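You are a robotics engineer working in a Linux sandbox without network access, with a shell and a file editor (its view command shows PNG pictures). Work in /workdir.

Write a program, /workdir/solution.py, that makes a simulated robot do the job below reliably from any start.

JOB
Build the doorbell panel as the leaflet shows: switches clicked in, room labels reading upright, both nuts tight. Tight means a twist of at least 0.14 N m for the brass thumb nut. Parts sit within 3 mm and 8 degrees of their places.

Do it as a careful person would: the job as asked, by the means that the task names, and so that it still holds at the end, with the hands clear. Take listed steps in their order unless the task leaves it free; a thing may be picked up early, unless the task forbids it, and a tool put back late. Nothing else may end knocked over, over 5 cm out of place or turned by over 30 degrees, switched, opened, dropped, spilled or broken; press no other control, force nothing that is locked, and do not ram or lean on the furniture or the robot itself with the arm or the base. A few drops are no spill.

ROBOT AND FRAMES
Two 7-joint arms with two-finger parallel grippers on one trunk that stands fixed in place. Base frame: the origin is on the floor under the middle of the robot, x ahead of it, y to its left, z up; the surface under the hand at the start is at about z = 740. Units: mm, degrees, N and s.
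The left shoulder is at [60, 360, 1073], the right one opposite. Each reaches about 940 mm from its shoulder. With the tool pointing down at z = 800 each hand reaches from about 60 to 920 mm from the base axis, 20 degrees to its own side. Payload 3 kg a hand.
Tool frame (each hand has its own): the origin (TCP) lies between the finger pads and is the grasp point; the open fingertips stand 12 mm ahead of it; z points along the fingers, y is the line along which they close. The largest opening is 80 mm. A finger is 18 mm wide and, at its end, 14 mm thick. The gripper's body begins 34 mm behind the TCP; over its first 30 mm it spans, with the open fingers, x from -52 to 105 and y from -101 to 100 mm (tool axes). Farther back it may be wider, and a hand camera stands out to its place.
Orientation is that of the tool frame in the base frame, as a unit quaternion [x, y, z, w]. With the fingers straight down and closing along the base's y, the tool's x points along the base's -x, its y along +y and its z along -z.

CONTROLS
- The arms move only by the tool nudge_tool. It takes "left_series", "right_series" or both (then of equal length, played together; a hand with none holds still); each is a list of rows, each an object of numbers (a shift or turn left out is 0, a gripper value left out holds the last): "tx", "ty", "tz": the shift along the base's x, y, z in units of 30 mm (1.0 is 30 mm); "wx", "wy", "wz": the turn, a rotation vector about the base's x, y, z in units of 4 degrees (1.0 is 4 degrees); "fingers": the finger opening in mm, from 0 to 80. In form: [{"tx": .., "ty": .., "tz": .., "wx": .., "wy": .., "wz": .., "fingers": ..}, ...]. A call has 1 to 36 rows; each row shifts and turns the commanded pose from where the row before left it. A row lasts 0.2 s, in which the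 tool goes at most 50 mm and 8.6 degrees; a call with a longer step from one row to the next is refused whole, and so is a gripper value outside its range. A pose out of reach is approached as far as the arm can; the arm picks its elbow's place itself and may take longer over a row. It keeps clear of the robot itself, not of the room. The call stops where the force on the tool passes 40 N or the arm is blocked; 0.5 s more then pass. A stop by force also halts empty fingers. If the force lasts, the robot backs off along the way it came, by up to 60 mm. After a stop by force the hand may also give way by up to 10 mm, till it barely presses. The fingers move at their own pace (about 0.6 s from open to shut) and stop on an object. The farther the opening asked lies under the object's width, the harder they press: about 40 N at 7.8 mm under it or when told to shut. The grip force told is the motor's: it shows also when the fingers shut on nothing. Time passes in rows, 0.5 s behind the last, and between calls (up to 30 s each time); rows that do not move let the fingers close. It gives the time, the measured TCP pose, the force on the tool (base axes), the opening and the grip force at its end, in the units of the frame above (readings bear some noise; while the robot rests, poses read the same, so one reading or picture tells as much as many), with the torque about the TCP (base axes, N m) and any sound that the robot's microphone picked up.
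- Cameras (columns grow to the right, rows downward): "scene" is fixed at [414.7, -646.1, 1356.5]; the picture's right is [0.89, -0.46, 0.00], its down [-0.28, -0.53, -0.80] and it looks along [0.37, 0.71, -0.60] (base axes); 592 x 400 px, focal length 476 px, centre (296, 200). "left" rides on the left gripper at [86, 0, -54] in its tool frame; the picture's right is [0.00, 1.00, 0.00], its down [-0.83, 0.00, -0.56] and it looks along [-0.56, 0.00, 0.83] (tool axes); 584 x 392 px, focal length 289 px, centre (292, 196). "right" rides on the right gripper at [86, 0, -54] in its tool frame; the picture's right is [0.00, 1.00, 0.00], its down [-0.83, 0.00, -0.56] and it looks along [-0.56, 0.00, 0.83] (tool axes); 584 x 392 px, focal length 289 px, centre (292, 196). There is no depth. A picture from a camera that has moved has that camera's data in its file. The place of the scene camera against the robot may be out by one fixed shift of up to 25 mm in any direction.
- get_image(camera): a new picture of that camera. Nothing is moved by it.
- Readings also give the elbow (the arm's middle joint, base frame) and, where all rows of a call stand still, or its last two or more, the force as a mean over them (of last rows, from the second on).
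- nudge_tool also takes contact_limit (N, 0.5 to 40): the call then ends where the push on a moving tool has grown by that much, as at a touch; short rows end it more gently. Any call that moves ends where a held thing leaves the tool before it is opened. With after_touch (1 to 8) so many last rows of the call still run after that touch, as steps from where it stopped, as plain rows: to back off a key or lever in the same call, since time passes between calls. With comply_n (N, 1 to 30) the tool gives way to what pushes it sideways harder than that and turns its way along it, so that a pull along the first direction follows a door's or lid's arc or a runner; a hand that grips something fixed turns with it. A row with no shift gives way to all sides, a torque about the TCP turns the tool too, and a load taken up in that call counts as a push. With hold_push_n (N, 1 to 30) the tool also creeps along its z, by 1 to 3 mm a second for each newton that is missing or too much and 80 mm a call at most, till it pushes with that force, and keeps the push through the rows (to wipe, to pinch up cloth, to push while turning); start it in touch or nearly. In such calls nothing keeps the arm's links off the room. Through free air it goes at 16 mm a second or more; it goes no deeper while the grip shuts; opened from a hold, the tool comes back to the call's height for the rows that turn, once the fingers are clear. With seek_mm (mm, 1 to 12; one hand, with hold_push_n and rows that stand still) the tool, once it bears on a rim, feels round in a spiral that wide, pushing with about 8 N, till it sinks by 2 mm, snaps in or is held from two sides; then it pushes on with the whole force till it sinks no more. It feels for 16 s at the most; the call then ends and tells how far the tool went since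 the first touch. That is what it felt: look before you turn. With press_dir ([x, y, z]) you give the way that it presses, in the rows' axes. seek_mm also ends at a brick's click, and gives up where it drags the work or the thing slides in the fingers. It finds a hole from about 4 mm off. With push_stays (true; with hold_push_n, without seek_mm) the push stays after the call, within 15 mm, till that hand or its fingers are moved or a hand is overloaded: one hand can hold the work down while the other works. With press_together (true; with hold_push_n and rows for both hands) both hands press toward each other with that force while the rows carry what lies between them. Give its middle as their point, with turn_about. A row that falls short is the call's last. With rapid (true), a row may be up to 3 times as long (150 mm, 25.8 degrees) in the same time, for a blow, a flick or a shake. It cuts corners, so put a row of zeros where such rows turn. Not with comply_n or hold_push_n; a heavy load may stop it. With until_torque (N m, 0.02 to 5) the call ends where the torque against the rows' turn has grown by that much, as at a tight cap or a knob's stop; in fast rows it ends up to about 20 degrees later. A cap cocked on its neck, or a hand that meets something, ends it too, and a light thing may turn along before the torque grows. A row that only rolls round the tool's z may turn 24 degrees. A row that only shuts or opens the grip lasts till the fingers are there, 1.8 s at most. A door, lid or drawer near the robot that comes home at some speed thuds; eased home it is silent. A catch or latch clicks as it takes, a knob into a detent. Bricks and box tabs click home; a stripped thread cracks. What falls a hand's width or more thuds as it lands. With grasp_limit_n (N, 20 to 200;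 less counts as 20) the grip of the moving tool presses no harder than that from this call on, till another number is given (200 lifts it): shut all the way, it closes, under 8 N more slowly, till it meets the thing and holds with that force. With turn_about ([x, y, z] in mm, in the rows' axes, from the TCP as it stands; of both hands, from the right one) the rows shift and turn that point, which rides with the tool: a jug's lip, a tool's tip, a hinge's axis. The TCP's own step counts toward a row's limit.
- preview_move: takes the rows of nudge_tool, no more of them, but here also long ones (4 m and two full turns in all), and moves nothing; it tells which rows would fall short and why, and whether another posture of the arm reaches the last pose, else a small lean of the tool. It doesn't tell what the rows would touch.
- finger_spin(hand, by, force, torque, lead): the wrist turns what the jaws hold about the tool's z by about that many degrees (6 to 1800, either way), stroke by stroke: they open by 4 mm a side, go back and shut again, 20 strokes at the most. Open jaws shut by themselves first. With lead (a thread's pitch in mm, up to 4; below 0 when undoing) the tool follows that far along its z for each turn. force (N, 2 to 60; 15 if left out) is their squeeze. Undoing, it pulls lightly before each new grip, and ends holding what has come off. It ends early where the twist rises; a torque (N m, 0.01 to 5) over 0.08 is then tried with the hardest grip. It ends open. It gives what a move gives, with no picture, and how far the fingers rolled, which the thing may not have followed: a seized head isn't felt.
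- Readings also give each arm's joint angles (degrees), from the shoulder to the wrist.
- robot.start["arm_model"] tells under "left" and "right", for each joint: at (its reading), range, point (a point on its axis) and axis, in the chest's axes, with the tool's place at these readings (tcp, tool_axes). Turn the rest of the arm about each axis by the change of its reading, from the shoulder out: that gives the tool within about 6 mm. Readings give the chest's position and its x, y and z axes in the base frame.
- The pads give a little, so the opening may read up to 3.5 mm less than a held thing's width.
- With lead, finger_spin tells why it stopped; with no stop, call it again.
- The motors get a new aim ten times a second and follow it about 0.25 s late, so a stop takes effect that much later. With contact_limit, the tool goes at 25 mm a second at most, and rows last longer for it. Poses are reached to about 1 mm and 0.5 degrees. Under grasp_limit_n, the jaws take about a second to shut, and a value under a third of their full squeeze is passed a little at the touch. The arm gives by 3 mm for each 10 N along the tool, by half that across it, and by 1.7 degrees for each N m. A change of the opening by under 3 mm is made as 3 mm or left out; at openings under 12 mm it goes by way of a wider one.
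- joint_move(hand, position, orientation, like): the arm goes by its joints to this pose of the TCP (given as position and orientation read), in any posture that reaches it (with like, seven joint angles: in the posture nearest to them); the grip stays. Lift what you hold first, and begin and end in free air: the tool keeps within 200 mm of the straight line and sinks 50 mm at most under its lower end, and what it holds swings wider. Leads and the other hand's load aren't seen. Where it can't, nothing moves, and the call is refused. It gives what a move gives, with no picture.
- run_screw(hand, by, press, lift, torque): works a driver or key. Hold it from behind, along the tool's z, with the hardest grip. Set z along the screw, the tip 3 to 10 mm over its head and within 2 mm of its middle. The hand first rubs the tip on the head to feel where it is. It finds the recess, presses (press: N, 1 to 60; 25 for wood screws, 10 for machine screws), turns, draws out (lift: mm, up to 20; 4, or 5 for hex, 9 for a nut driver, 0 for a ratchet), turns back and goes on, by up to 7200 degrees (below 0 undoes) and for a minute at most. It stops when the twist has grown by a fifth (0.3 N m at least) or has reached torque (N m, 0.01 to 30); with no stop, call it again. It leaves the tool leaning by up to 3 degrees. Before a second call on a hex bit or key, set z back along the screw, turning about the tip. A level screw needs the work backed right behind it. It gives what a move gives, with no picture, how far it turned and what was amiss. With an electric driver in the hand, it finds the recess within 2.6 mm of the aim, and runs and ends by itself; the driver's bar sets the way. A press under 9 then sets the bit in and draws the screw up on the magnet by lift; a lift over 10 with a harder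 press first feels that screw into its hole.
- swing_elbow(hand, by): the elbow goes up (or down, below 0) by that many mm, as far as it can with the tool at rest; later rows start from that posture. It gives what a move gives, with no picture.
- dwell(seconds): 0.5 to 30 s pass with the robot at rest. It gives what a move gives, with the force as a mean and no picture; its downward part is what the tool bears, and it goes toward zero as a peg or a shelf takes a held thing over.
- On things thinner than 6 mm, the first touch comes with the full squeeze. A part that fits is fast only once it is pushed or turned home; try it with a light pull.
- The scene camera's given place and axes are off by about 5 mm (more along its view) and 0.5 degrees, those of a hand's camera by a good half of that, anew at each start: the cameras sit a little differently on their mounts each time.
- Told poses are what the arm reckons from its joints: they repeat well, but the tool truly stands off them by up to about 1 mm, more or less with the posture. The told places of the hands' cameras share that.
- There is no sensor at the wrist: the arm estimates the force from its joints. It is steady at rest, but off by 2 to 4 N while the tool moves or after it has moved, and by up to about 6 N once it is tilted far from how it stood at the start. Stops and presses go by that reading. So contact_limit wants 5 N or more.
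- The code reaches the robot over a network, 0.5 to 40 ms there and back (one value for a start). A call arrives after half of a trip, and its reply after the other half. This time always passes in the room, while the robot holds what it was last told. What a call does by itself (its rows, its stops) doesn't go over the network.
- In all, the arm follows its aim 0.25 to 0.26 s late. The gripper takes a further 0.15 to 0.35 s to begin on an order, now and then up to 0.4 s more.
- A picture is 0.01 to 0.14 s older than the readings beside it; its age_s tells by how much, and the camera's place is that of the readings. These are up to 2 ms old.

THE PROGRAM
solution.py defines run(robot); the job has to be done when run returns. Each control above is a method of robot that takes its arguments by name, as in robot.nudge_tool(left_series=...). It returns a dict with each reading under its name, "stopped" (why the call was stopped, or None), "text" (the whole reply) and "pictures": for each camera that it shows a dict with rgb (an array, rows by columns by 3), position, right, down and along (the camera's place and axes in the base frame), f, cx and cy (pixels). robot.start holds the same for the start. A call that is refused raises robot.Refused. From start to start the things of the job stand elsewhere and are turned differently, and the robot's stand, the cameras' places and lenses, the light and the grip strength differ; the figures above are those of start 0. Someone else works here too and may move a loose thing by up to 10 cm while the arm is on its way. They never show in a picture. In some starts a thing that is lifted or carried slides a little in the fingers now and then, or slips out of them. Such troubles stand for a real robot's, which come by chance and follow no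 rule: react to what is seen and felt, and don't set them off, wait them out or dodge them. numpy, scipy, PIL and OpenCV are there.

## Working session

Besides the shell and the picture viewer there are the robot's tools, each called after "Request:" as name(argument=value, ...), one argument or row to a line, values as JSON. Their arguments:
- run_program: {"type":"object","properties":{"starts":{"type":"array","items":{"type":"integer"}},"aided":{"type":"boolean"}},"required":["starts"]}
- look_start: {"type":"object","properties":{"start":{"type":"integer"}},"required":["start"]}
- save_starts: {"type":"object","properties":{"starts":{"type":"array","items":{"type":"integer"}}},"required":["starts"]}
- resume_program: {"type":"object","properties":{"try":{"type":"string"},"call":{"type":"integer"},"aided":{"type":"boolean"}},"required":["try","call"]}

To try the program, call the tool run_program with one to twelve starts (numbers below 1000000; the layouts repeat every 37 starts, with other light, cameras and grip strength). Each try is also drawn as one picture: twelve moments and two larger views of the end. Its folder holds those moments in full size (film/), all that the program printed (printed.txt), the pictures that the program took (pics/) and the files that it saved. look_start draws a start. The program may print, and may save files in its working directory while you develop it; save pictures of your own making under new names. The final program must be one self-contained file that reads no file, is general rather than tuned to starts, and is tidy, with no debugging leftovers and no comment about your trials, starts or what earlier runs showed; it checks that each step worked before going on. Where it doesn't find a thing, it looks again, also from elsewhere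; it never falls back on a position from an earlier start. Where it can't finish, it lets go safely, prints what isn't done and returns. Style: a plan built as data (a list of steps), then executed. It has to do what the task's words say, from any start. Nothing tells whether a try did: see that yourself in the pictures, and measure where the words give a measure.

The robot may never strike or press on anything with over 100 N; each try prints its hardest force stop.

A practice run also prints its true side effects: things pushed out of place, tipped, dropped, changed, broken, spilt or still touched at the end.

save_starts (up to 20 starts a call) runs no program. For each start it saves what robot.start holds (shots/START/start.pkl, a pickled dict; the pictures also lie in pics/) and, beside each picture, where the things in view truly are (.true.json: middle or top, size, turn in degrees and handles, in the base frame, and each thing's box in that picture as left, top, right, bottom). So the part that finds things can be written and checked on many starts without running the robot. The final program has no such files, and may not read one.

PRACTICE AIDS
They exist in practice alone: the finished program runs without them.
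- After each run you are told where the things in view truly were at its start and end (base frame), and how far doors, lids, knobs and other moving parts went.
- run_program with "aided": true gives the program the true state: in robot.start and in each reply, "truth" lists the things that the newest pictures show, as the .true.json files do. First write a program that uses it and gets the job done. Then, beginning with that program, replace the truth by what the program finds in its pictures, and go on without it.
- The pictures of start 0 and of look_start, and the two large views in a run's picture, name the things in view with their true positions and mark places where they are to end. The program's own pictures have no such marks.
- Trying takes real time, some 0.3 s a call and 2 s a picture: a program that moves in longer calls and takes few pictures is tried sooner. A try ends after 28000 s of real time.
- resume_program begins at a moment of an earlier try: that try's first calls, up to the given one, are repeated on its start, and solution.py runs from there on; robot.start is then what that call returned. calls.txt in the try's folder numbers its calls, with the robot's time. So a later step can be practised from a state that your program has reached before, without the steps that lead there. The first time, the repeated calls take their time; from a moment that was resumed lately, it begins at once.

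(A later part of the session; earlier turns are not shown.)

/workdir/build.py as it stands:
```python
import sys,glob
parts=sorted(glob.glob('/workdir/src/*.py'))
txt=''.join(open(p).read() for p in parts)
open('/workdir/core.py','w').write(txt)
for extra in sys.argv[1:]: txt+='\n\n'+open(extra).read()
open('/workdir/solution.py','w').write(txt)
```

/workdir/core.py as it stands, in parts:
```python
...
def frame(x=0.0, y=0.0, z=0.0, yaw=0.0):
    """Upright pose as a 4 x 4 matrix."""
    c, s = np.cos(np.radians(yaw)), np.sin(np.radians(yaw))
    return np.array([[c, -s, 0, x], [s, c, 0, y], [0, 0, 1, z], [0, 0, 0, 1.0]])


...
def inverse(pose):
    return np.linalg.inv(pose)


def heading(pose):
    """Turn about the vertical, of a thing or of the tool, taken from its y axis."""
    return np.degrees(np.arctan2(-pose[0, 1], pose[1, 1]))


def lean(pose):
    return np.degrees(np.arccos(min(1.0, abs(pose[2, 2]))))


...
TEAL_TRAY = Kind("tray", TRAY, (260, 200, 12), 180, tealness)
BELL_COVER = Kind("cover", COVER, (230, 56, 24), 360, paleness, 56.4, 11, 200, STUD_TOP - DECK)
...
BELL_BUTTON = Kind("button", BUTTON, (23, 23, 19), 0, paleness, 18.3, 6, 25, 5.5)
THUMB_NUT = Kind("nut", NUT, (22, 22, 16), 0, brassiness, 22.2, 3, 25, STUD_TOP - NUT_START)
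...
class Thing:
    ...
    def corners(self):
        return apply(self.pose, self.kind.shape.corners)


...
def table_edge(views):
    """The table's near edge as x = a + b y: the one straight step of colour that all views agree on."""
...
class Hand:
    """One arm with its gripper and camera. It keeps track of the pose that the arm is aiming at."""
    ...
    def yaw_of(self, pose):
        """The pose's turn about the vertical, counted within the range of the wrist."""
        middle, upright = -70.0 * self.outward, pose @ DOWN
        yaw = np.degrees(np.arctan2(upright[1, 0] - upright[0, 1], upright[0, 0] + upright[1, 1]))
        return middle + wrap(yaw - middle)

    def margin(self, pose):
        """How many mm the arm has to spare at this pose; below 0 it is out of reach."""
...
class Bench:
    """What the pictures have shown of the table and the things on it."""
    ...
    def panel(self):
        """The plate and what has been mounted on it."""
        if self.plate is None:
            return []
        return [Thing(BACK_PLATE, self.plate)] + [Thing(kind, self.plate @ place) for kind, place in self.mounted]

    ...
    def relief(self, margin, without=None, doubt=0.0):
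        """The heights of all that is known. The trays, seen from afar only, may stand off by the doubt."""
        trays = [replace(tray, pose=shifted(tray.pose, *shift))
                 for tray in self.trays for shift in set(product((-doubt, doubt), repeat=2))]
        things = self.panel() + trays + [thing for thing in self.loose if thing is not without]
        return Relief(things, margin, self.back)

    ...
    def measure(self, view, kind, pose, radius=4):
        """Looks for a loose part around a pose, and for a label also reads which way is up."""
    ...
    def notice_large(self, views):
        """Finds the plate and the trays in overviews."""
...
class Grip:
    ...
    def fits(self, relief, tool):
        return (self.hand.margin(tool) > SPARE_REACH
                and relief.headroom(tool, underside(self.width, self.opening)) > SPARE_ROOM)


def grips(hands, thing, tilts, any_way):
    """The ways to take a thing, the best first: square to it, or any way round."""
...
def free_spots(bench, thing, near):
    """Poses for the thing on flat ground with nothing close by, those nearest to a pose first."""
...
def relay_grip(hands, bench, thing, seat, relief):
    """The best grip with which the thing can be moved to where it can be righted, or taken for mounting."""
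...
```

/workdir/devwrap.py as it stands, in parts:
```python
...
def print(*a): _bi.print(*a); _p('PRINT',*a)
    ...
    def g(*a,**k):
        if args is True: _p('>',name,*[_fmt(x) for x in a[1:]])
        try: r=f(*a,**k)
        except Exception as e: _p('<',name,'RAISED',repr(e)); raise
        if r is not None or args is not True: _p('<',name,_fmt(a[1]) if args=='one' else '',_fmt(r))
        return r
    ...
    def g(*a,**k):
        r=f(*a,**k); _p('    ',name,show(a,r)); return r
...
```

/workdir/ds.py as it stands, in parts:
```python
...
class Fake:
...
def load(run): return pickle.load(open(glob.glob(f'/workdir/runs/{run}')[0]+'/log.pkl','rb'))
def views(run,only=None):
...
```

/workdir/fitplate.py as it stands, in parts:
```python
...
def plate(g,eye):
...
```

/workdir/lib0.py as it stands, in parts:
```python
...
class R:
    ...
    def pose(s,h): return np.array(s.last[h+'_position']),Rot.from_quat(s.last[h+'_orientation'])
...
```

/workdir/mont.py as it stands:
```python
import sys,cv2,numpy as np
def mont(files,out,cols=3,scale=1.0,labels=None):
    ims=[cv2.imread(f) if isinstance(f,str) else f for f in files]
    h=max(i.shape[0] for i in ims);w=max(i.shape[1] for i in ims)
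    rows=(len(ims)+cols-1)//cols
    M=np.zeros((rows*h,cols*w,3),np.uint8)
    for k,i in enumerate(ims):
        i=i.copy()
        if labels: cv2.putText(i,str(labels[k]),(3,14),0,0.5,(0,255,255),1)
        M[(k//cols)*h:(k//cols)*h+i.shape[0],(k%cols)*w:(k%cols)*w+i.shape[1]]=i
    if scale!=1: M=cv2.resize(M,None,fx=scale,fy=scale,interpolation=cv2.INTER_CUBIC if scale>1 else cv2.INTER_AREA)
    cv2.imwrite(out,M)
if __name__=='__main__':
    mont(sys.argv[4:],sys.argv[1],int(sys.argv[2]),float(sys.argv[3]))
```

```bash
cd /workdir && python3 build.py && cmp solution.py runs/060_start51617/solution.py && echo final-restored; awk '/^> mount button/{n++} n>=3' runs/061_start51617/trace.txt | cut -c1-230 | head -150
```

```text
final-restored
> mount button -70.80 35.50 function
     choose button(813.66 288.50 739.97 0.00 0.00) left(813.97 289.68 760.59 75.00 24.00) o40 c17.5 via(800.31 301.17 760.62 75.00 24.00)
   #160 t259.8 nudge l [815.0, 290.3, 817.5] F[-1.0, 3.1, 0.1] w56.0 g0.0  
   #161 look
     notice cov[733,-306,744]q0.80 nut[821,211,744]q0.63 nut[821,130,744]q0.53 but[812,287,740]q0.39
     choose button(811.59 287.31 739.92 -0.00 0.00) None
   #162 t264.6 nudge l [815.1, 290.7, 834.2] F[-0.2, 1.3, -0.3] w56.0 g0.1  
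   #163 t267.7 nudge l [680.6, 200.5, 930.9] F[-0.4, 1.4, -0.5] w80.0 g0.1  
   #164 look
     notice cov[733,-306,744]q0.80 nut[821,130,744]q0.55 but[813,288,740]q0.48 nut[820,211,744]q0.48
     choose button(813.36 287.57 739.97 0.00 0.00) left(813.67 288.75 760.59 75.00 24.00) o40 c17.5 via(800.31 301.17 760.62 75.00 24.00)
   #165 t273.1 nudge l [814.0, 289.1, 817.1] F[-1.3, 2.7, 1.3] w56.0 g0.1  
   #166 look
     notice cov[733,-306,744]q0.80 nut[821,130,744]q0.55 nut[820,211,744]q0.48 but[812,287,740]q0.37
     choose button(811.91 286.99 739.95 -0.00 0.00) None
   #167 t277.4 nudge l [813.5, 289.0, 835.2] F[-1.5, 2.4, 1.0] w56.0 g0.1  
   #168 t280.5 nudge l [679.6, 200.3, 929.9] F[-2.5, 0.2, -1.5] w80.0 g0.1  
   #169 look
     notice cov[733,-306,744]q0.80 nut[820,130,744]q0.60 but[813,288,740]q0.50 nut[820,211,744]q0.46
     choose button(813.13 287.86 739.99 0.00 0.00) left(813.45 289.03 760.62 75.00 24.00) o40 c17.5 via(800.31 301.17 760.62 75.00 24.00)
   #170 t285.9 nudge l [812.8, 289.1, 817.8] F[-0.3, 0.8, 0.3] w56.0 g0.1  
   #171 look
     notice cov[733,-306,744]q0.80 nut[820,130,744]q0.60 nut[820,211,744]q0.46 but[812,287,740]q0.36
     choose button(812.02 286.93 739.94 -0.00 0.00) None
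   #172 t290.4 nudge l [812.3, 289.4, 834.9] F[-1.3, 1.5, 0.3] w56.0 g0.0  
   #173 t293.6 nudge l [679.8, 200.4, 929.4] F[0.1, 1.1, 0.5] w80.0 g0.0  
   #174 look
     notice cov[733,-306,744]q0.80 nut[820,130,744]q0.59 but[813,288,740]q0.50 nut[820,211,744]q0.41
     choose button(813.36 287.86 739.99 0.00 0.00) left(813.68 289.04 760.62 75.00 24.00) o40 c17.5 via(800.31 301.17 760.62 75.00 24.00)
   #175 t300.6 nudge l [814.3, 289.3, 818.1] F[-1.9, 2.4, -1.0] w56.0 g0.0  
   #176 look
     notice cov[733,-306,744]q0.80 nut[820,130,744]q0.59 nut[820,211,744]q0.41 but[812,287,740]q0.39
     choose button(811.91 287.38 739.94 -0.00 0.00) None
   #177 t306.1 nudge l [814.3, 289.4, 834.6] F[-2.7, 2.1, -1.8] w56.0 g0.1  
   #178 t309.2 nudge l [679.5, 200.5, 929.6] F[-1.4, 0.3, 1.0] w80.0 g0.0  
   #179 look
     notice cov[733,-306,744]q0.80 nut[820,130,744]q0.57 nut[820,211,744]q0.47 but[813,288,740]q0.46
     choose button(813.18 287.84 739.98 0.00 0.00) left(813.49 289.01 760.60 75.00 24.00) o40 c17.5 via(800.31 301.17 760.62 75.00 24.00)
   #180 t315.4 nudge l [813.2, 289.1, 817.5] F[-1.4, 1.1, 0.6] w56.3 g0.2  
   #181 look
     notice cov[733,-306,744]q0.80 nut[820,130,744]q0.57 nut[820,211,744]q0.47 but[812,287,740]q0.36
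     choose button(811.98 287.02 739.96 -0.00 0.00) None
   #182 t321.3 nudge l [812.5, 289.2, 834.8] F[0.8, -0.3, -1.9] w56.3 g0.1  
   #183 t324.4 nudge l [680.2, 200.0, 929.4] F[-0.8, 0.2, 1.4] w80.0 g0.0  
   #184 look
     notice cov[733,-306,744]q0.80 nut[820,130,744]q0.59 but[813,288,740]q0.48 nut[820,211,744]q0.47
     choose button(813.39 287.88 739.98 0.00 0.00) left(813.71 289.05 760.60 75.00 24.00) o40 c17.5 via(800.31 301.17 760.62 75.00 24.00)
   #185 t331.4 nudge l [813.8, 288.9, 817.9] F[-0.6, 1.0, 1.2] w56.3 g0.1  
   #186 look
     notice cov[733,-306,744]q0.80 nut[820,130,744]q0.59 nut[820,211,744]q0.47 but[812,287,740]q0.36 but[844,563,740]q0.31
     choose button(811.77 287.14 740.01 -0.00 0.00) None
     choose button(844.11 563.16 739.77 0.00 0.00) left(843.28 563.16 758.91 -0.00 8.00) o40 c4.0 via(829.16 420.00 759.14 0.00 8.00)
   #187 t337.0 nudge l [813.3, 289.3, 834.5] F[-2.8, 1.1, 0.6] w56.3 g0.0  
   #188 t340.2 nudge l [843.4, 563.7, 818.0] F[-0.7, 0.2, -0.1] w56.3 g0.0  
   #189 look
     notice cov[733,-306,744]q0.80 nut[820,130,744]q0.59 nut[820,211,744]q0.47
   #190 t341.9 nudge l [843.3, 563.5, 835.0] F[-1.9, 0.6, -1.0] w56.3 g0.0  
   #191 t345.2 nudge l [680.3, 199.6, 929.9] F[-0.5, 0.4, -2.3] w80.0 g0.0  
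   #192 look
     notice cov[733,-306,744]q0.80 nut[820,130,744]q0.60 but[813,288,740]q0.48 nut[821,211,744]q0.45
     choose button(813.46 287.95 739.99 0.00 0.00) left(813.78 289.12 760.62 75.00 24.00) o40 c17.5 via(800.31 301.17 760.62 75.00 24.00)
   #193 t352.2 nudge l [814.4, 288.5, 818.3] F[-1.5, 0.6, 0.1] w56.3 g0.0  
   #194 look
     notice cov[733,-306,744]q0.80 nut[820,130,744]q0.60 nut[821,211,744]q0.45 but[812,287,740]q0.39
     choose button(811.84 287.33 740.00 -0.00 0.00) None
   #195 t358.1 nudge l [814.5, 287.8, 834.9] F[-1.3, 2.2, -1.7] w56.3 g0.1  
   #196 t361.3 nudge l [680.1, 198.8, 929.7] F[-2.3, 0.5, -0.7] w80.0 g0.0  
   #197 look
     notice cov[733,-306,744]q0.80 nut[820,130,744]q0.58 but[813,288,740]q0.48 nut[820,211,744]q0.47
     choose button(813.09 287.74 739.97 0.00 0.00) left(813.41 288.91 760.60 75.00 24.00) o40 c17.5 via(800.31 301.17 760.62 75.00 24.00)
   #198 t367.5 nudge l [813.7, 288.1, 818.1] F[-0.9, 2.4, -0.7] w56.0 g0.1  
   #199 look
     notice cov[733,-306,744]q0.80 nut[820,130,744]q0.58 nut[820,211,744]q0.47 but[812,287,740]q0.37
     choose button(811.88 286.98 739.97 -0.00 0.00) None
   #200 t373.1 nudge l [813.5, 288.2, 835.4] F[-0.4, 2.0, 1.5] w56.0 g0.1  
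   #201 t376.3 nudge l [680.0, 199.8, 930.1] F[-0.7, 1.3, -0.6] w80.0 g0.1  
   #202 look
     notice cov[733,-306,744]q0.80 nut[820,130,744]q0.60 but[813,288,740]q0.49 nut[820,211,744]q0.43
     choose button(813.04 287.90 739.98 0.00 0.00) left(813.35 289.07 760.60 75.00 24.00) o40 c17.5 via(800.31 301.17 760.62 75.00 24.00)
   #203 t382.8 nudge l [813.1, 288.6, 818.0] F[-1.5, 2.2, -0.9] w56.0 g0.1  
   #204 look
     notice cov[733,-306,744]q0.80 nut[820,130,744]q0.60 nut[820,211,744]q0.43 but[812,287,740]q0.36
     choose button(811.91 286.96 739.99 -0.00 0.00) None
   #205 t388.5 nudge l [813.6, 288.8, 835.0] F[-0.6, 0.6, -0.5] w56.0 g0.1  
   #206 t391.6 nudge l [680.3, 199.4, 930.0] F[-0.6, 1.3, 1.4] w80.0 g0.0  
   #207 look
     notice cov[733,-306,744]q0.80 nut[821,130,744]q0.61 but[813,288,740]q0.49 nut[820,211,744]q0.47
     choose button(813.21 287.74 739.96 0.00 0.00) left(813.52 288.91 760.59 75.00 24.00) o40 c17.5 via(800.31 301.17 760.62 75.00 24.00)
   #208 t398.0 nudge l [813.8, 288.6, 818.4] F[-1.2, 1.4, 0.8] w56.0 g0.1  
   #209 look
     notice cov[733,-306,744]q0.80 nut[821,130,744]q0.61 nut[820,211,744]q0.47 but[812,287,740]q0.36
     choose button(811.92 287.22 740.02 -0.00 0.00) None
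   #210 t404.0 nudge l [813.9, 289.0, 835.2] F[-0.7, 2.1, -1.7] w56.0 g0.0  
   #211 t407.1 nudge l [680.1, 199.7, 929.8] F[-1.7, 1.5, -0.7] w80.0 g0.2  
   #212 look
     notice cov[733,-306,744]q0.80 nut[820,131,744]q0.57 but[813,288,740]q0.50 nut[820,211,744]q0.47
     choose button(813.12 287.83 739.98 0.00 0.00) left(813.43 289.00 760.61 75.00 24.00) o40 c17.5 via(800.31 301.17 760.62 75.00 24.00)
   #213 t413.9 nudge l [813.5, 289.2, 817.8] F[0.7, 2.2, -0.5] w56.5 g0.1  
   #214 look
     notice cov[733,-306,744]q0.80 nut[820,131,744]q0.57 nut[820,211,744]q0.47 but[812,287,740]q0.36 but[844,563,740]q0.31
     choose button(811.76 287.10 740.03 -0.00 0.00) None
< mount RAISED Setback('no button could be taken')
PRINT set button 3: no button could be taken
> recover
> refind_plate left
   #215 t419.9 nudge l [813.6, 288.4, 835.4] F[0.1, 1.0, -1.0] w56.5 g0.0  
   #216 t423.0 nudge l [648.4, -55.8, 860.8] F[-2.0, 0.6, -0.7] w79.5 g0.1  
   #217 look
     plate (648.24 -55.23 740.33 -166.79 0.00) q0.53 sh0.78
> mount button -70.80 35.50 function
     choose button(844.13 562.57 739.77 0.00 0.00) left(843.30 562.57 758.90 -0.00 8.00) o40 c4.0 via(829.16 420.00 759.14 0.00 8.00)
   #218 t428.5 nudge l [844.0, 562.5, 818.5] F[-3.5, 0.6, -1.5] w55.7 g0.1  
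   #219 look
     notice cov[733,-306,744]q0.80 nut[820,131,744]q0.57 nut[820,211,744]q0.47
   #220 t430.2 nudge l [844.3, 562.2, 835.8] F[-0.5, 1.1, 0.8] w55.7 g0.2  
   #221 t433.5 nudge l [680.9, 199.3, 930.2] F[-1.9, 2.4, 0.0] w79.5 g0.0  
   #222 look
     notice cov[733,-306,744]q0.80 nut[820,130,744]q0.58 but[813,287,740]q0.48 nut[820,210,744]q0.42
     choose button(813.06 287.49 739.99 0.00 0.00) left(813.37 288.67 760.61 75.00 24.00) o40 c17.5 via(800.31 301.17 760.62 75.00 24.00)
   #223 t440.5 nudge l [814.3, 288.8, 819.0] F[-1.8, 1.9, 0.9] w55.7 g0.1  
   #224 look
     notice cov[733,-306,744]q0.80 nut[820,130,744]q0.58 nut[820,210,744]q0.42 but[812,287,740]q0.40
     choose button(811.75 287.08 740.00 -0.00 0.00) None
   #225 t446.2 nudge l [813.9, 288.7, 836.1] F[-1.1, 2.3, 0.4] w55.7 g0.1  
   #226 t449.4 nudge l [681.1, 199.6, 930.4] F[-1.0, 1.8, 0.0] w79.5 g0.1  
   #227 look
     notice cov[733,-306,744]q0.80 nut[820,130,744]q0.60 but[813,288,740]q0.48 nut[820,211,744]q0.46
     choose button(813.30 287.79 739.97 0.00 0.00) left(813.61 288.96 760.60 75.00 24.00) o40 c17.5 via(800.31 301.17 760.62 75.00 24.00)
   #228 t456.3 nudge l [814.3, 289.0, 818.7] F[-2.0, 2.4, -0.8] w55.7 g0.0  
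   #229 look
     notice cov[733,-306,744]q0.80 nut[820,130,744]q0.60 nut[820,211,744]q0.46 but[812,287,740]q0.39
     choose button(811.79 287.08 739.96 -0.00 0.00) left(812.23 288.73 760.32 75.00 20.00) o32 c17.5 via(800.44 301.65 760.35 75.00 20.00)
> grasp button(811.79 287.08 739.96 -0.00 0.00) left(812.23 288.73 760.32 75.00 20.00) o32 c17.5 via(800.44 301.65 760.35 75.00 20.00)
   #230 t459.4 nudge l [812.5, 288.3, 784.7] F[-3.5, 2.0, -1.9] w37.7 g0.1  
   #231 look
> lower left (812.23 288.73 760.32 75.00 20.00)
   #232 t461.3 nudge l [812.8, 288.3, 761.0] F[-0.2, 0.5, 0.0] w31.6 g0.1 {'contact_limit': 8} 
   #233 t462.8 nudge l [812.8, 288.3, 761.0] F[-0.2, 0.6, 0.0] w17.1 g24.0 {'grasp_limit_n': 25} 
< grasp  True
     grasp q0.23 sh0.62 (812.33 287.63 739.97 -0.00 0.00) held(8.51 0.00 19.30 0.02 19.89)
> set_down (800.44 301.65 760.35 75.00 20.00)
   #234 t464.1 nudge l [812.7, 288.3, 794.0] F[-1.5, 1.4, -1.0] w17.1 g23.9  
   #235 t465.0 nudge l [800.3, 301.5, 794.1] F[-1.0, 0.6, -0.7] w17.1 g24.0  
   #236 t466.3 nudge l [800.5, 301.4, 768.1] F[-0.5, 0.8, -0.7] w17.1 g23.4  
   #237 t468.1 nudge l [800.3, 301.5, 760.9] F[0.0, 0.7, 2.1] w17.1 g23.7 {'contact_limit': 5} stopped in row 6 (left hand): the force on the tool changed by as much as was asked
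   #238 t469.4 nudge l [800.2, 301.5, 760.8] F[0.0, 0.7, 1.7] w30.2 g0.1  
   #239 t470.5 nudge l [800.4, 301.9, 809.0] F[-2.7, 2.0, 1.0] w30.2 g0.2  
     choose button(799.92 300.11 740.00 74.75 0.00) left(799.92 300.11 758.00 75.00 0.00) o40 c2.5
   #240 t471.4 nudge l [800.5, 301.5, 834.7] F[-1.5, 2.3, 0.0] w30.2 g0.1  
   #241 t472.9 nudge l [799.4, 300.2, 817.8] F[-0.1, 1.0, -0.1] w56.0 g0.1  
```

```bash
cd /workdir && cat src/f_grips.py
```

```text
# ---------------------------------------------------------------- choosing grips and places

SPARE_REACH = 3.0       # mm that an arm must have to spare
SPARE_ROOM = 1.5        # mm that the gripper must keep above anything
TILT_RANGE = (-52, 34)  # how far the tool can tilt with its fingertips at the table
SLANTS = ((180, 34), (0, -52), (0, -44), (180, 26), (0, -26))      # turns and tilts for taking a fallen part


@dataclass
class Grip:
    """A way to take a thing, and where the thing is to go."""
    hand: Hand
    tool: np.ndarray
    width: float
    opening: float
    cost: float
    stop: np.ndarray = None     # the tool's pose where the thing is first set down again, if it has to be

    def fits(self, relief, tool):
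        return (self.hand.margin(tool) > SPARE_REACH
                and relief.headroom(tool, underside(self.width, self.opening)) > SPARE_ROOM)


def grips(hands, thing, tilts, any_way):
    """The ways to take a thing, the best first: square to it, or any way round."""
    kind, options = thing.kind, []
    offsets = (0, -4, 4) if kind.small else (0, -30, 30, -60, 60)
    for turn in range(0, 360, 15):
        yaw, width, skew = wrap(turn + heading(thing.pose) * bool(kind.period)), kind.width, 0
        if kind.period and turn % min(kind.period, 180):
            width, skew = np.ptp(kind.shape.corners @ frame(yaw=turn)[:3, 1]), 1 + abs(wrap(turn, 90))
        if skew and not (any_way and kind.small):
            continue
        for hand, tilt, slack, higher, offset in product(hands, tilts, (11, 7, 4), (0, 2, 4), offsets):
            cost = abs(yaw) / 30 + abs(tilt) / 2 + (11 - slack) / 2 + 2.5 * higher + 1.5 * abs(offset) ** 0.5 + skew
            rank = cost + hands.index(hand) - hand.outward * thing.pose[1, 3] / 300
            options.append((rank, cost, hand, yaw, width, tilt, slack, higher, offset))
    for _, cost, hand, yaw, width, tilt, slack, higher, offset in sorted(options, key=lambda option: option[0]):
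        tool = tool_pose(*thing.pose[:3, 3], yaw, tilt)
        tool[:2, 3] += offset * tool[:2, 0] - 6.0 * tool[:2, 2]
        tool[2, 3] += kind.tips + higher + TIP * np.cos(np.radians(tilt)) + 9 * abs(np.sin(np.radians(tilt)))
        yield Grip(hand, tool, round(width, 1), round(width + 2 * slack), cost)


def in_hand(thing, tool):
    """The thing's pose in the tool frame once the fingers have centred it and turned it square to them."""
    off = wrap(heading(thing.pose) - heading(tool), 90)
    alike = thing.kind.period in (0, 90)
    held = inverse(tool) @ frame(*thing.pose[:3, 3], heading(tool) if alike else heading(thing.pose) - off)
    held[1, 3] = 0.0
    return held


def tool_at(hand, kind, held, seat):
    """The tool's pose that brings a held thing to its seat, the way round that suits the wrist best."""
    turns = (0, 180) if kind.period in (0, 90) else (0,)
    return min((spun(seat, turn) @ inverse(held) for turn in turns), key=lambda tool: abs(wrap(heading(tool))))


def direct_grip(hands, thing, seat, relief):
    """The best grip with which one hand can take the thing and also put it into its seat."""
    for grip in grips(hands, thing, (0,), False):
        there = tool_at(grip.hand, thing.kind, in_hand(thing, grip.tool), seat)
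        if grip.hand.margin(there) > SPARE_REACH and grip.fits(relief, grip.tool):
            return grip
    return None


def free_spots(bench, thing, near):
    """Poses for the thing on flat ground with nothing close by, those nearest to a pose first."""
    kind, relief, yaw = thing.kind, bench.relief(6, thing), heading(thing.pose)
    ground = footprint(kind, 14.0 if kind.tipped and kind.small else 2.0)
    spots = [frame(x, y, 0, yaw) for x in range(560, 860, 10) for y in range(-420, 421, 10)]
    if not kind.small:
        spots += [frame(x, y, 0, 180 * round(yaw / 180)) for x in range(650, 760, 20) for y in range(-480, 481, 10)]
        spots += [tray.pose @ frame(0, y, 0, 180 * round((yaw - heading(tray.pose)) / 180))
                  for tray in bench.trays for y in (-40, 0, 40)]
    for spot in sorted(spots, key=lambda pose: apart(pose, near)):
        spot[2, 3] = bench.floor(spot[:3, 3])
        if (bench.inset(spot) > max(50, kind.size[0] / 2)
                and (np.abs(relief.under(apply(spot, ground)) - spot[2, 3]) < 1.5).all()):
            yield spot


def cover_grips(hand, cover, relief):
    """The ways to take the fallen cover, each with its pose in the tool frame: across it, or by one open wall."""
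    _, across, height = cover.kind.size
    holds = [(0.0, across)] + [(s * (across / 2 - 1), 2.0) for s in (-1, 1)] * (cover.kind.tipped == 180)
    ahead = 0 if cover.pose[0, 0] > 0 else 180
    for depth, ease, (y, width), slack, x in product((13, 9, 5), (0, 0.5, 1), holds, (10, 5), (-20, -50, 10, -80)):
        square = cover.pose @ frame(yaw=ahead) @ tool_pose(x, y, height - depth + TIP)
        upright = tool_pose(*square[:3, 3], heading(square))
        grip = Grip(hand, stepped(square, ease * step_between(square, upright)), width, width + 2 * slack, 0.0)
        if all(grip.fits(relief, grip.tool @ frame(z=-back)) for back in (0, 10, 20, 30)):
            yield grip, inverse(square) @ cover.pose


def slanting_grips(hands, thing, relief):
    """The ways to take a fallen part from its top side, each with how far the tool can then swing it back."""
    kind = thing.kind
    needed = kind.tipped - kind.righted.tipped
    up = turned([0, needed, 0])[:3, 2]
    turns = (0,) if kind.period else range(0, 360, 30)
    for (yaw, tilt), slack, turn, hand in product(SLANTS, (11, 6), turns, hands):
        pose, tool = spun(thing.pose, turn), tool_pose(0, 0, 0, yaw, tilt)
        tips = apply(tool, [(-9, 0, TIP), (9, 0, TIP)])
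        z = 2.8 - tips[:, 2].min()
        x = ((kind.shape.corners @ up).min() + 3.5 - (tips @ up).min() - z * up[2]) / up[0]
        grip = Grip(hand, pose @ shifted(tool, x, 0, z), kind.width, round(kind.size[1] + 2 * slack), 0)
        swing = min(needed, abs(tilt - TILT_RANGE[tilt < 0]))
        if swing > needed - 20 and grip.fits(relief, grip.tool):
            yield grip, pose, swing


def righting_grip(hands, bench, thing, relief):
    """A grip with which a fallen part can be swung back and set down on its next side."""
    spots = list(islice(free_spots(bench, thing, thing.pose), 0, 600, 3))
    for grip, pose, swing in islice(slanting_grips(hands, thing, relief), 6):
        swung = grounded(thing.kind.shape, turned([0, -swing, 0])) @ inverse(pose) @ grip.tool
        for spot, yaw in product(spots, (0, 45, -45, 90, -90)):
            stop = frame(*spot[:3, 3], yaw - heading(swung)) @ swung
            if grip.hand.margin(stop) > 15 and grip.fits(relief, stop):
                return replace(grip, stop=stop)
    return None


def relay_grip(hands, bench, thing, seat, relief):
    """The best grip with which the thing can be moved to where it can be righted, or taken for mounting."""
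    able = [hand for hand in hands if hand.margin(tool_pose(*seat[:3, 3] + (0, 0, 20))) > SPARE_REACH]

    def leads_on(spot):
        if thing.kind.tipped:
            return any(slanting_grips(hands, Thing(thing.kind, spot), roomy))
        if any(hand.margin(tool_pose(*spot[:3, 3] + (0, 0, 20))) > 20 for hand in able):
            onward = direct_grip(hands, Thing(thing.kind, spot), seat, relief)
            return onward is not None and onward.cost < 5
        return False

    tried, roomy = set(), bench.relief(8, thing)
    for grip in grips(hands, thing, range(-32, 33, 4), True):
        if grip.hand not in tried and grip.fits(relief, grip.tool):
            tried.add(grip.hand)
            held = inverse(thing.pose) @ grip.tool
            turns = (0, 60, -60) if thing.kind.tipped else (0,)
            for spot, turn in product(free_spots(bench, thing, thing.pose), turns):
                if grip.fits(relief, spun(spot, turn) @ held) and leads_on(spun(spot, turn)):
                    return replace(grip, stop=spun(spot, turn) @ held)
    return None


def berth(hands, bench):
    """Where to slide the plate, along a free way, so that the hands reach its places."""
    relief, ground = Relief(bench.trays + bench.loose, 4), footprint(BACK_PLATE)
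    near_end = -np.sign(bench.plate[0, 0])
    options = []
    for along, across, turn in product(range(0, 261, 10), range(-40, 41, 10), range(-12, 13, 4)):
        goal = bench.plate @ frame(near_end * along, across, 0, turn)
        if bench.inset(goal) > 70:
            tools = [goal @ tool_pose(x, 0, 45) @ frame(yaw=90 + 90 * near_end) for x in SWITCH_X + LABEL_X + STUD_X]
            spare = np.array([[hand.margin(tool) for hand in hands] for tool in tools])
            cost = (20 * max(0, 12 - spare.max(1).min()) + 8 * (spare < 8).sum()
                    + max(0, 110 - bench.inset(goal)) / 3 + along / 20 + abs(across) / 3 + abs(turn) / 2)
            options.append((cost, goal))

    def crowding(pose):
        return (relief.under(apply(pose, ground)) > TABLE + 1).sum()

    for _, goal in sorted(options, key=lambda option: option[0]):
        step = step_between(bench.plate, goal)
        if all(crowding(stepped(bench.plate, t * step)) <= crowding(bench.plate) for t in np.linspace(0, 1, 20)):
            return goal
    return bench.plate
```

```bash
cd /workdir && cat build.py && ls *.py && cat src/d_arm.py
```

```text
import sys,glob
parts=sorted(glob.glob('/workdir/src/*.py'))
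txt=''.join(open(p).read() for p in parts)
open('/workdir/core.py','w').write(txt)
for extra in sys.argv[1:]: txt+='\n\n'+open(extra).read()
open('/workdir/solution.py','w').write(txt)
acc.py
build.py
bundle.py
col.py
core.py
dev.py
devwrap.py
ds.py
ds6.py
e1.py
e2.py
e3.py
ed.py
exp1.py
exp10.py
exp11.py
exp12.py
exp13.py
exp14.py
exp15.py
exp2.py
exp3.py
exp4.py
exp5.py
exp6.py
exp7.py
exp8.py
exp9.py
f2.py
f3.py
f4.py
fit0.py
fitplate.py
lib0.py
lk.py
lying.py
mont.py
ov.py
sm.py
solution.py
st2.py
stats.py
t1.py
t10.py
t11.py
t12.py
t13.py
t14.py
t15.py
t16.py
t17.py
t18.py
t19.py
t2.py
t20.py
t21.py
t22.py
t23.py
t24.py
t25.py
t26.py
t27.py
t28.py
t3.py
t30.py
t31.py
t32.py
t33.py
t34.py
t35.py
t36.py
t37.py
t38.py
t39.py
t4.py
t40.py
t41.py
t42.py
t43.py
t5.py
t6.py
t7.py
t8.py
t9.py
vw.py


# ---------------------------------------------------------------- arms

DOWN = np.diag([-1.0, 1.0, -1.0, 1.0])      # the tool pointing down, its camera toward the robot
MOUNT = np.array([[0, -0.8263, -0.5632, 86.0], [1, 0, 0, 0], [0, -0.5632, 0.8263, -54.4], [0, 0, 0, 1]])
TIP = 12.0                                  # fingertips ahead of the TCP


def tool_pose(x, y, z, yaw=0.0, tilt=0.0):
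    """The tool pointing down; a positive tilt swings the fingers away from the camera's side."""
    return frame(x, y, z, yaw) @ turned([0, -tilt, 0]) @ DOWN


@lru_cache(maxsize=None)
def underside(shut, opening):
    """Points on the gripper's underside in the tool frame, with the way of its fingers between two openings."""
    finger = np.vstack([patch((-half, half), (shut / 2, opening / 2 + thickness), z, 3.5)
                        for half, thickness, z in ((9, 14, TIP), (10.5, 20, -6), (11, 28, -20))])
    body = [patch(xs, (-half, half), z, 7) for xs, half, z in (
        ((-33, 33), 101, -34), ((-45, 77), 28, -34), ((-52, 92), 28, -45), ((92, 105), 28, -56))]
    sides = [patch((x, x), (-half, half), z, 7) for x, half, top in ((-33, 101, -44), (-52, 28, -55))
             for z in range(top, -100, -10)]
    wrist = [circle(0, 0, 55, z, 24)[:, :3] for z in range(-260, -90, 30)]
    return np.vstack([finger, finger * (1, -1, 1), *body, *sides, *wrist])


def rolling(degrees, pace=20):
    """Rows that roll an upright tool."""
    count = int(np.ceil(abs(degrees) / pace))
    return [{"wz": float(degrees / count / 4)}] * count


class Hand:
    """One arm with its gripper and camera. It keeps track of the pose that the arm is aiming at."""

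    def __init__(self, robot, side):
        self.robot, self.side = robot, side
        self.outward = 1 if side == "left" else -1
        self.shoulder = np.array([60.0, 360.0 * self.outward, 1073.0])
        self.mount = MOUNT.copy()
        self.reply, self.aim, self.samples = robot.start, None, 0
        self.take(robot.start, None)

    def reading(self, name):
        return self.reply[f"{self.side}_{name}"]

    @property
    def opening(self):
        return self.reading("gripper_width")

    def take(self, reply, aim):
        """Notes a reply; the aim is drawn toward the readings, which scatter around it."""
        self.reply = reply
        self.pose = np.eye(4)
        self.pose[:3, :3] = Rotation.from_quat(self.reading("orientation")).as_matrix()
        self.pose[:3, 3] = self.reading("position")
        miss = None if aim is None else step_between(aim, self.pose)
        if miss is None or np.abs(miss).max() > 2.5:
            self.aim, self.samples = self.pose.copy(), 1
        else:
            self.samples = min(self.samples + 1, 8)
            self.aim = stepped(aim, miss / self.samples)
        return reply

    def yaw_of(self, pose):
        """The pose's turn about the vertical, counted within the range of the wrist."""
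        middle, upright = -70.0 * self.outward, pose @ DOWN
        yaw = np.degrees(np.arctan2(upright[1, 0] - upright[0, 1], upright[0, 0] + upright[1, 1]))
        return middle + wrap(yaw - middle)

    def margin(self, pose):
        """How many mm the arm has to spare at this pose; below 0 it is out of reach."""
        if abs(self.yaw_of(pose) + 70.0 * self.outward) > 145:
            return -1000.0
        axis = pose[:3, 2]
        reach = pose[:3, 3] - 207.0 * axis - self.shoulder
        along = reach @ axis
        return 716.0 - np.hypot(along, np.linalg.norm(reach - along * axis) - 88.0)

    def path(self, start, end, pace):
        """Poses from one to another, at most pace mm apart."""
        yaws = self.yaw_of(start), self.yaw_of(end)
        leans = [turn_of(frame(yaw=-yaw) @ pose @ DOWN) for yaw, pose in zip(yaws, (start, end))]
        turn = np.hypot(yaws[1] - yaws[0], np.linalg.norm(leans[1] - leans[0]))
        count = int(np.ceil(max(np.linalg.norm(end[:3, 3] - start[:3, 3]) / pace, turn / min(7.5, pace / 2), 1)))
        return [frame(*(start[:3, 3] * (1 - t) + end[:3, 3] * t), yaws[0] * (1 - t) + yaws[1] * t)
                @ turned(leans[0] * (1 - t) + leans[1] * t) @ DOWN for t in np.linspace(0, 1, count + 1)]

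    def route(self, start, end):
        """Poses that lead from one to another, by way of points nearer to the shoulder if its reach asks for that."""
        needed = min(2.0, self.margin(start), self.margin(end))
        for back in range(0, 160, 25):
            via = [shifted(pose, *(self.shoulder - pose[:3, 3])[:2] * back / 700) for pose in (start, end)]
            if min(map(self.margin, self.path(*via, 20))) > needed - 0.1:
                return via * (back > 0) + [end]
        return [end]

    def nudge(self, rows, **options):
        return self.robot.nudge_tool(**{f"{self.side}_series": rows}, **options)

    def move(self, *poses, pace=35.0, opening=None, **options):
        """Goes through the poses. Gives whether nothing stopped it."""
        path = [self.aim] + [pose for a, b in zip((self.aim, *poses), poses) for pose in self.path(a, b, pace)[1:]]
        steps = [step_between(a, b) / [30, 30, 30, 4, 4, 4] for a, b in zip(path, path[1:])]
        rows = [dict(zip(("tx", "ty", "tz", "wx", "wy", "wz"), map(float, step))) for step in steps] + [{}]
        if opening is not None:
            rows[0]["fingers"] = float(opening)
        for first in range(0, len(rows), 36):
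            reply = self.nudge(rows[first:first + 36], **options)
            if reply["stopped"]:
                self.take(reply, None)
                return False
        self.take(reply, poses[-1])
        return True

    def press(self, force, rows=({},) * 5, **options):
        """Pushes along the fingers with this force. The next move has to be a rise."""
        self.take(self.nudge(list(rows), hold_push_n=force, **options), None)

    def rub(self, force, radius):
        """Pushes lightly and goes round in a spiral, twisting a little, to let a thing find its opening."""
        t = np.linspace(0, 1, 25)
        size, angle = radius * np.minimum(1.6 * t, 1) * (t < 1), 5 * np.pi * t
        way = np.c_[size * np.cos(angle) / 30, size * np.sin(angle) / 30, size * np.sin(1.5 * angle) / 4]
        self.press(force, [{}] * 2 + [dict(zip(("tx", "ty", "wz"), map(float, step))) for step in np.diff(way, axis=0)])

    def rise(self):
        """Goes up in one long stroke, which also takes up the slack that a push leaves in the arm."""
        self.take(self.nudge([{"tz": 1.6}, {}, {}]), None)

    def spin(self, sweep, strokes, squeeze):
        """Turns what stands between the open fingers clockwise, in strokes of so many degrees."""
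        stroke = [{"fingers": 0.0}] + rolling(-sweep) + [{"fingers": float(self.opening)}] + rolling(sweep)
        reply = self.nudge(stroke * strokes, grasp_limit_n=squeeze)
        self.take(reply, None if reply["stopped"] else self.aim)

    def twist(self, sweep, torque):
        """One whole, slow clockwise stroke with the hardest grip. Gives whether the twist rose to the torque."""
        opening, end = self.opening, spun(self.aim, -sweep)
        self.jaws(0, grasp_limit_n=200)
        self.take(self.nudge(rolling(-sweep, 4), until_torque=torque), None)
        felt = "torque" in (self.reply["stopped"] or "")
        self.move(end, pace=5)
        held = self.reading("wrist_torque")[2]
        self.jaws(opening)
        return felt or held - self.reading("wrist_torque")[2] >= torque

    def heard(self, sound):
        return any(line.startswith("heard") and sound in line for line in self.reply["text"].splitlines())

    def jaws(self, opening, **options):
        self.take(self.nudge([{"fingers": float(opening)}, {}], **options), self.aim)

    def look(self):
        picture = self.robot.get_image(camera=self.side)["pictures"][self.side]
        axes = np.column_stack([picture["right"], picture["down"], picture["along"]])
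        tool = self.pose.copy()
        tool[:3, :3] = Rotation.from_matrix(axes @ MOUNT[:3, :3].T).as_matrix()
        return View(picture, tool, self.mount, self.opening)

    def calibrate(self, view):
        """Corrects the camera's place on the hand by where it sees the finger pads."""
        pads, tries = finger_shape(view.opening), []
        for depth in range(-15, 16, 3):
            start = shifted(view.tool, *(view.camera[:3, 2] * depth))
            points, pixels, normals, signs = view.edges(pads, start, None)
            for du in np.arange(-20, 21, 1.5):
                moved = pixels + np.c_[np.full(27, du), np.linspace(-19.5, 19.5, 27)][:, None]
                step = sample(view.tone, moved + 1.5 * normals) - sample(view.tone, moved - 1.5 * normals)
                scores = np.tanh(np.abs(step.mean(-1)) / 3).mean(1)
                slide = (moved - pixels)[scores.argmax(), 0] * (85.0 + depth) / view.focal
                tries.append((scores.max(), shifted(start, *(view.camera[:3, :2] @ slide))))
        start = max(tries, key=lambda entry: entry[0])[1]
        found, share = fit([view], pads, start, (10, 10, 10, 1e-3, 1e-3, 1e-3), None, (5, 4, 3, 2, 2))
        if share > 0.7:
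            self.mount = inverse(found) @ view.camera
        return share > 0.7
```

```bash
cd /workdir && cat > t44.py <<'EOF'
from ds import *
import time
log=load('061_start51617'); rb=Fake(log[0][2])
V=views('061_start51617',only=set(range(1,14)))
b=Bench(); b.notice_large([v for i,s,v,t in V if i>2][:2]); 
print([ (np.round(t.pose[:3,3],1),round(heading(t.pose),1)) for t in b.trays])
b.edge=table_edge([v for i,s,v,t in V if i>2][:2]); b.back=max(t.corners[:,0].max() for t in b.panel()+b.trays); print(b.edge,b.back)
b.plate=frame(648.24,-55.23,740.33,-166.79)
b.loose=[Thing(BELL_COVER,frame(733,-306,744,-8)),Thing(THUMB_NUT,frame(821,211,744)),Thing(THUMB_NUT,frame(821,130,744))]
pickle.dump(([t.pose for t in b.trays],b.edge,b.back),open('b51617.pkl','wb'))
H=[Hand(rb,s) for s in('left','right')]
seat=b.plate@frame(-70.8,0,35.5)
for xy in[(813.66,288.5),(811.59,287.31),(811.9,287.0),(811.79,287.08)]:
    th=Thing(BELL_BUTTON,frame(*xy,740)); b.loose.append(th)
    for doubt in(3,0):
        rel=b.relief(2,th,doubt); t0=time.time()
        G=[g for g in grips(H,th,range(-32,33,4),True) if g.fits(rel,g.tool)]
        print(xy,doubt,len(G),[(round(heading(g.tool)),round(lean(g.tool)),g.opening,round(g.tool[2,3])) for g in G[:8]],round(time.time()-t0,1))
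        t0=time.time(); g=relay_grip(H,b,th,seat,rel); print('   relay',g and (round(heading(g.tool)),round(lean(g.tool)),g.stop[:3,3].round()),round(time.time()-t0,1))
    b.loose.remove(th)
EOF
python3 t44.py
```

```text
[(array([743.7, 170.8, 740. ]), np.float64(0.1)), (array([ 735.6, -270.5,  740. ]), np.float64(-8.6))]
(np.float64(544.0), np.float64(0.010000000000000175)) 878.9410281896663
(813.66, 288.5) 3 109 [(75, 24, 40, 761), (-105, 24, 40, 761), (75, 24, 32, 761), (-105, 28, 40, 761), (-105, 24, 32, 761), (75, 24, 26, 761), (-105, 28, 26, 761), (-75, 28, 40, 763)] 1.6
   relay (75, 24, array([800., 301., 761.])) 0.7
(813.66, 288.5) 0 212 [(75, 24, 40, 761), (-105, 24, 40, 761), (75, 24, 32, 761), (75, 20, 40, 762), (75, 24, 40, 761), (-105, 28, 40, 761), (-105, 24, 32, 761), (-75, 20, 32, 760)] 1.5
   relay (75, 24, array([799., 298., 761.])) 0.4
(811.59, 287.31) 3 93 [(75, 20, 32, 760), (-105, 20, 32, 760), (75, 20, 26, 760), (75, 24, 32, 761), (-105, 20, 26, 760), (-105, 28, 40, 761), (-105, 24, 32, 761), (75, 24, 26, 761)] 1.3
   relay (75, 20, array([800., 302., 760.])) 0.6
(811.59, 287.31) 0 200 [(75, 20, 40, 760), (75, 20, 26, 760), (75, 24, 32, 761), (-105, 20, 40, 760), (-105, 20, 26, 760), (-75, 16, 26, 760), (75, 20, 32, 760), (75, 24, 40, 761)] 1.5
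   relay (75, 20, array([800., 302., 760.])) 0.5
(811.9, 287.0) 3 87 [(75, 20, 32, 760), (-105, 20, 32, 760), (75, 20, 26, 760), (75, 24, 32, 761), (-105, 20, 26, 760), (-105, 28, 40, 761), (-105, 24, 32, 761), (75, 24, 26, 761)] 1.3
   relay (75, 20, array([800., 302., 760.])) 0.6
(811.9, 287.0) 0 183 [(75, 20, 40, 760), (75, 20, 26, 760), (75, 24, 32, 761), (-105, 20, 40, 760), (-105, 20, 26, 760), (-75, 16, 26, 760), (75, 20, 32, 760), (75, 24, 40, 761)] 1.3
   relay (75, 20, array([800., 302., 760.])) 0.7
(811.79, 287.08) 3 88 [(75, 20, 32, 760), (-105, 20, 32, 760), (75, 20, 26, 760), (75, 24, 32, 761), (-105, 20, 26, 760), (-105, 28, 40, 761), (-105, 24, 32, 761), (75, 24, 26, 761)] 1.2
   relay (75, 20, array([800., 302., 760.])) 0.6
(811.79, 287.08) 0 186 [(75, 20, 40, 760), (75, 20, 26, 760), (75, 24, 32, 761), (-105, 20, 40, 760), (-105, 20, 26, 760), (-75, 16, 26, 760), (75, 20, 32, 760), (75, 24, 40, 761)] 1.3
   relay (75, 20, array([800., 302., 760.])) 0.5
```

```bash
cd /workdir && cat > t45.py <<'EOF'
from ds import *
import time
log=load('061_start51617'); rb=Fake(log[0][2])
b=Bench(); tr,b.edge,b.back=pickle.load(open('b51617.pkl','rb')); b.trays=[Thing(TEAL_TRAY,p) for p in tr]
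b.plate=frame(648.24,-55.23,740.33,-166.79)
b.loose=[Thing(BELL_COVER,frame(733,-306,744,-8)),Thing(THUMB_NUT,frame(821,211,744)),Thing(THUMB_NUT,frame(821,130,744))]
H=[Hand(rb,s) for s in('left','right')]
seat=b.plate@frame(-70.8,0,35.5)
for i,s,v,t in views('061_start51617',only={161,166,171,176,229}):
    if i<100: continue
    th=b.measure(v,BELL_BUTTON,frame(813,288,740)); b.loose.append(th)
    rel=b.relief(2,th,3)
    g=next(g for g in grips(H,th,range(-32,33,4),True) if g.fits(rel,g.tool))
    spot=next(free_spots(b,th,th.pose)); stop=spot@inverse(th.pose)@g.tool
    print(i,th.pose[:3,3].round(2),'yaw at pick %.9f at stop %.9f'%(H[0].yaw_of(g.tool),H[0].yaw_of(stop)),'margin',round(H[0].margin(stop)),'relay',relay_grip(H,b,th,seat,rel) is not None)
    b.loose.remove(th)
EOF
python3 t45.py; python3 - <<'EOF'
import pickle,glob
log=pickle.load(open('/workdir/runs/061_start51617/log.pkl','rb'))
print([ (j['range']) for j in log[0][2]['arm_model']['left']['joints']] if 'joints' in log[0][2]['arm_model']['left'] else log[0][2]['arm_model']['left'].keys())
for i in (160,232,237): print(log[i][2]['left_joint angles'] if 'left_joint angles' in log[i][2] else [k for k in log[i][2]])
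EOF
```

```text
161 [811.6  287.32 739.92] yaw at pick 75.000000000 at stop 75.000008717 margin -1000 relay False
166 [811.92 286.96 739.95] yaw at pick 75.000000000 at stop 75.000007997 margin -1000 relay False
171 [812.02 286.91 739.96] yaw at pick 75.000000000 at stop 75.000009558 margin -1000 relay False
176 [811.9  287.32 739.96] yaw at pick 75.000000000 at stop 75.000013243 margin -1000 relay False
229 [811.79 287.09 739.95] yaw at pick 75.000000000 at stop 74.999998810 margin 50 relay True
dict_keys(['at', 'range', 'point', 'axis', 'slides', 'tcp', 'tool_axes'])
[27.1, 59.4, -25.5, 71.8, -3.0, 51.0, 90.5]
[17.4, 62.7, -12.4, 69.3, -11.9, 48.1, 94.8]
[16.2, 59.5, -11.4, 75.2, -14.2, 45.0, 95.1]
```

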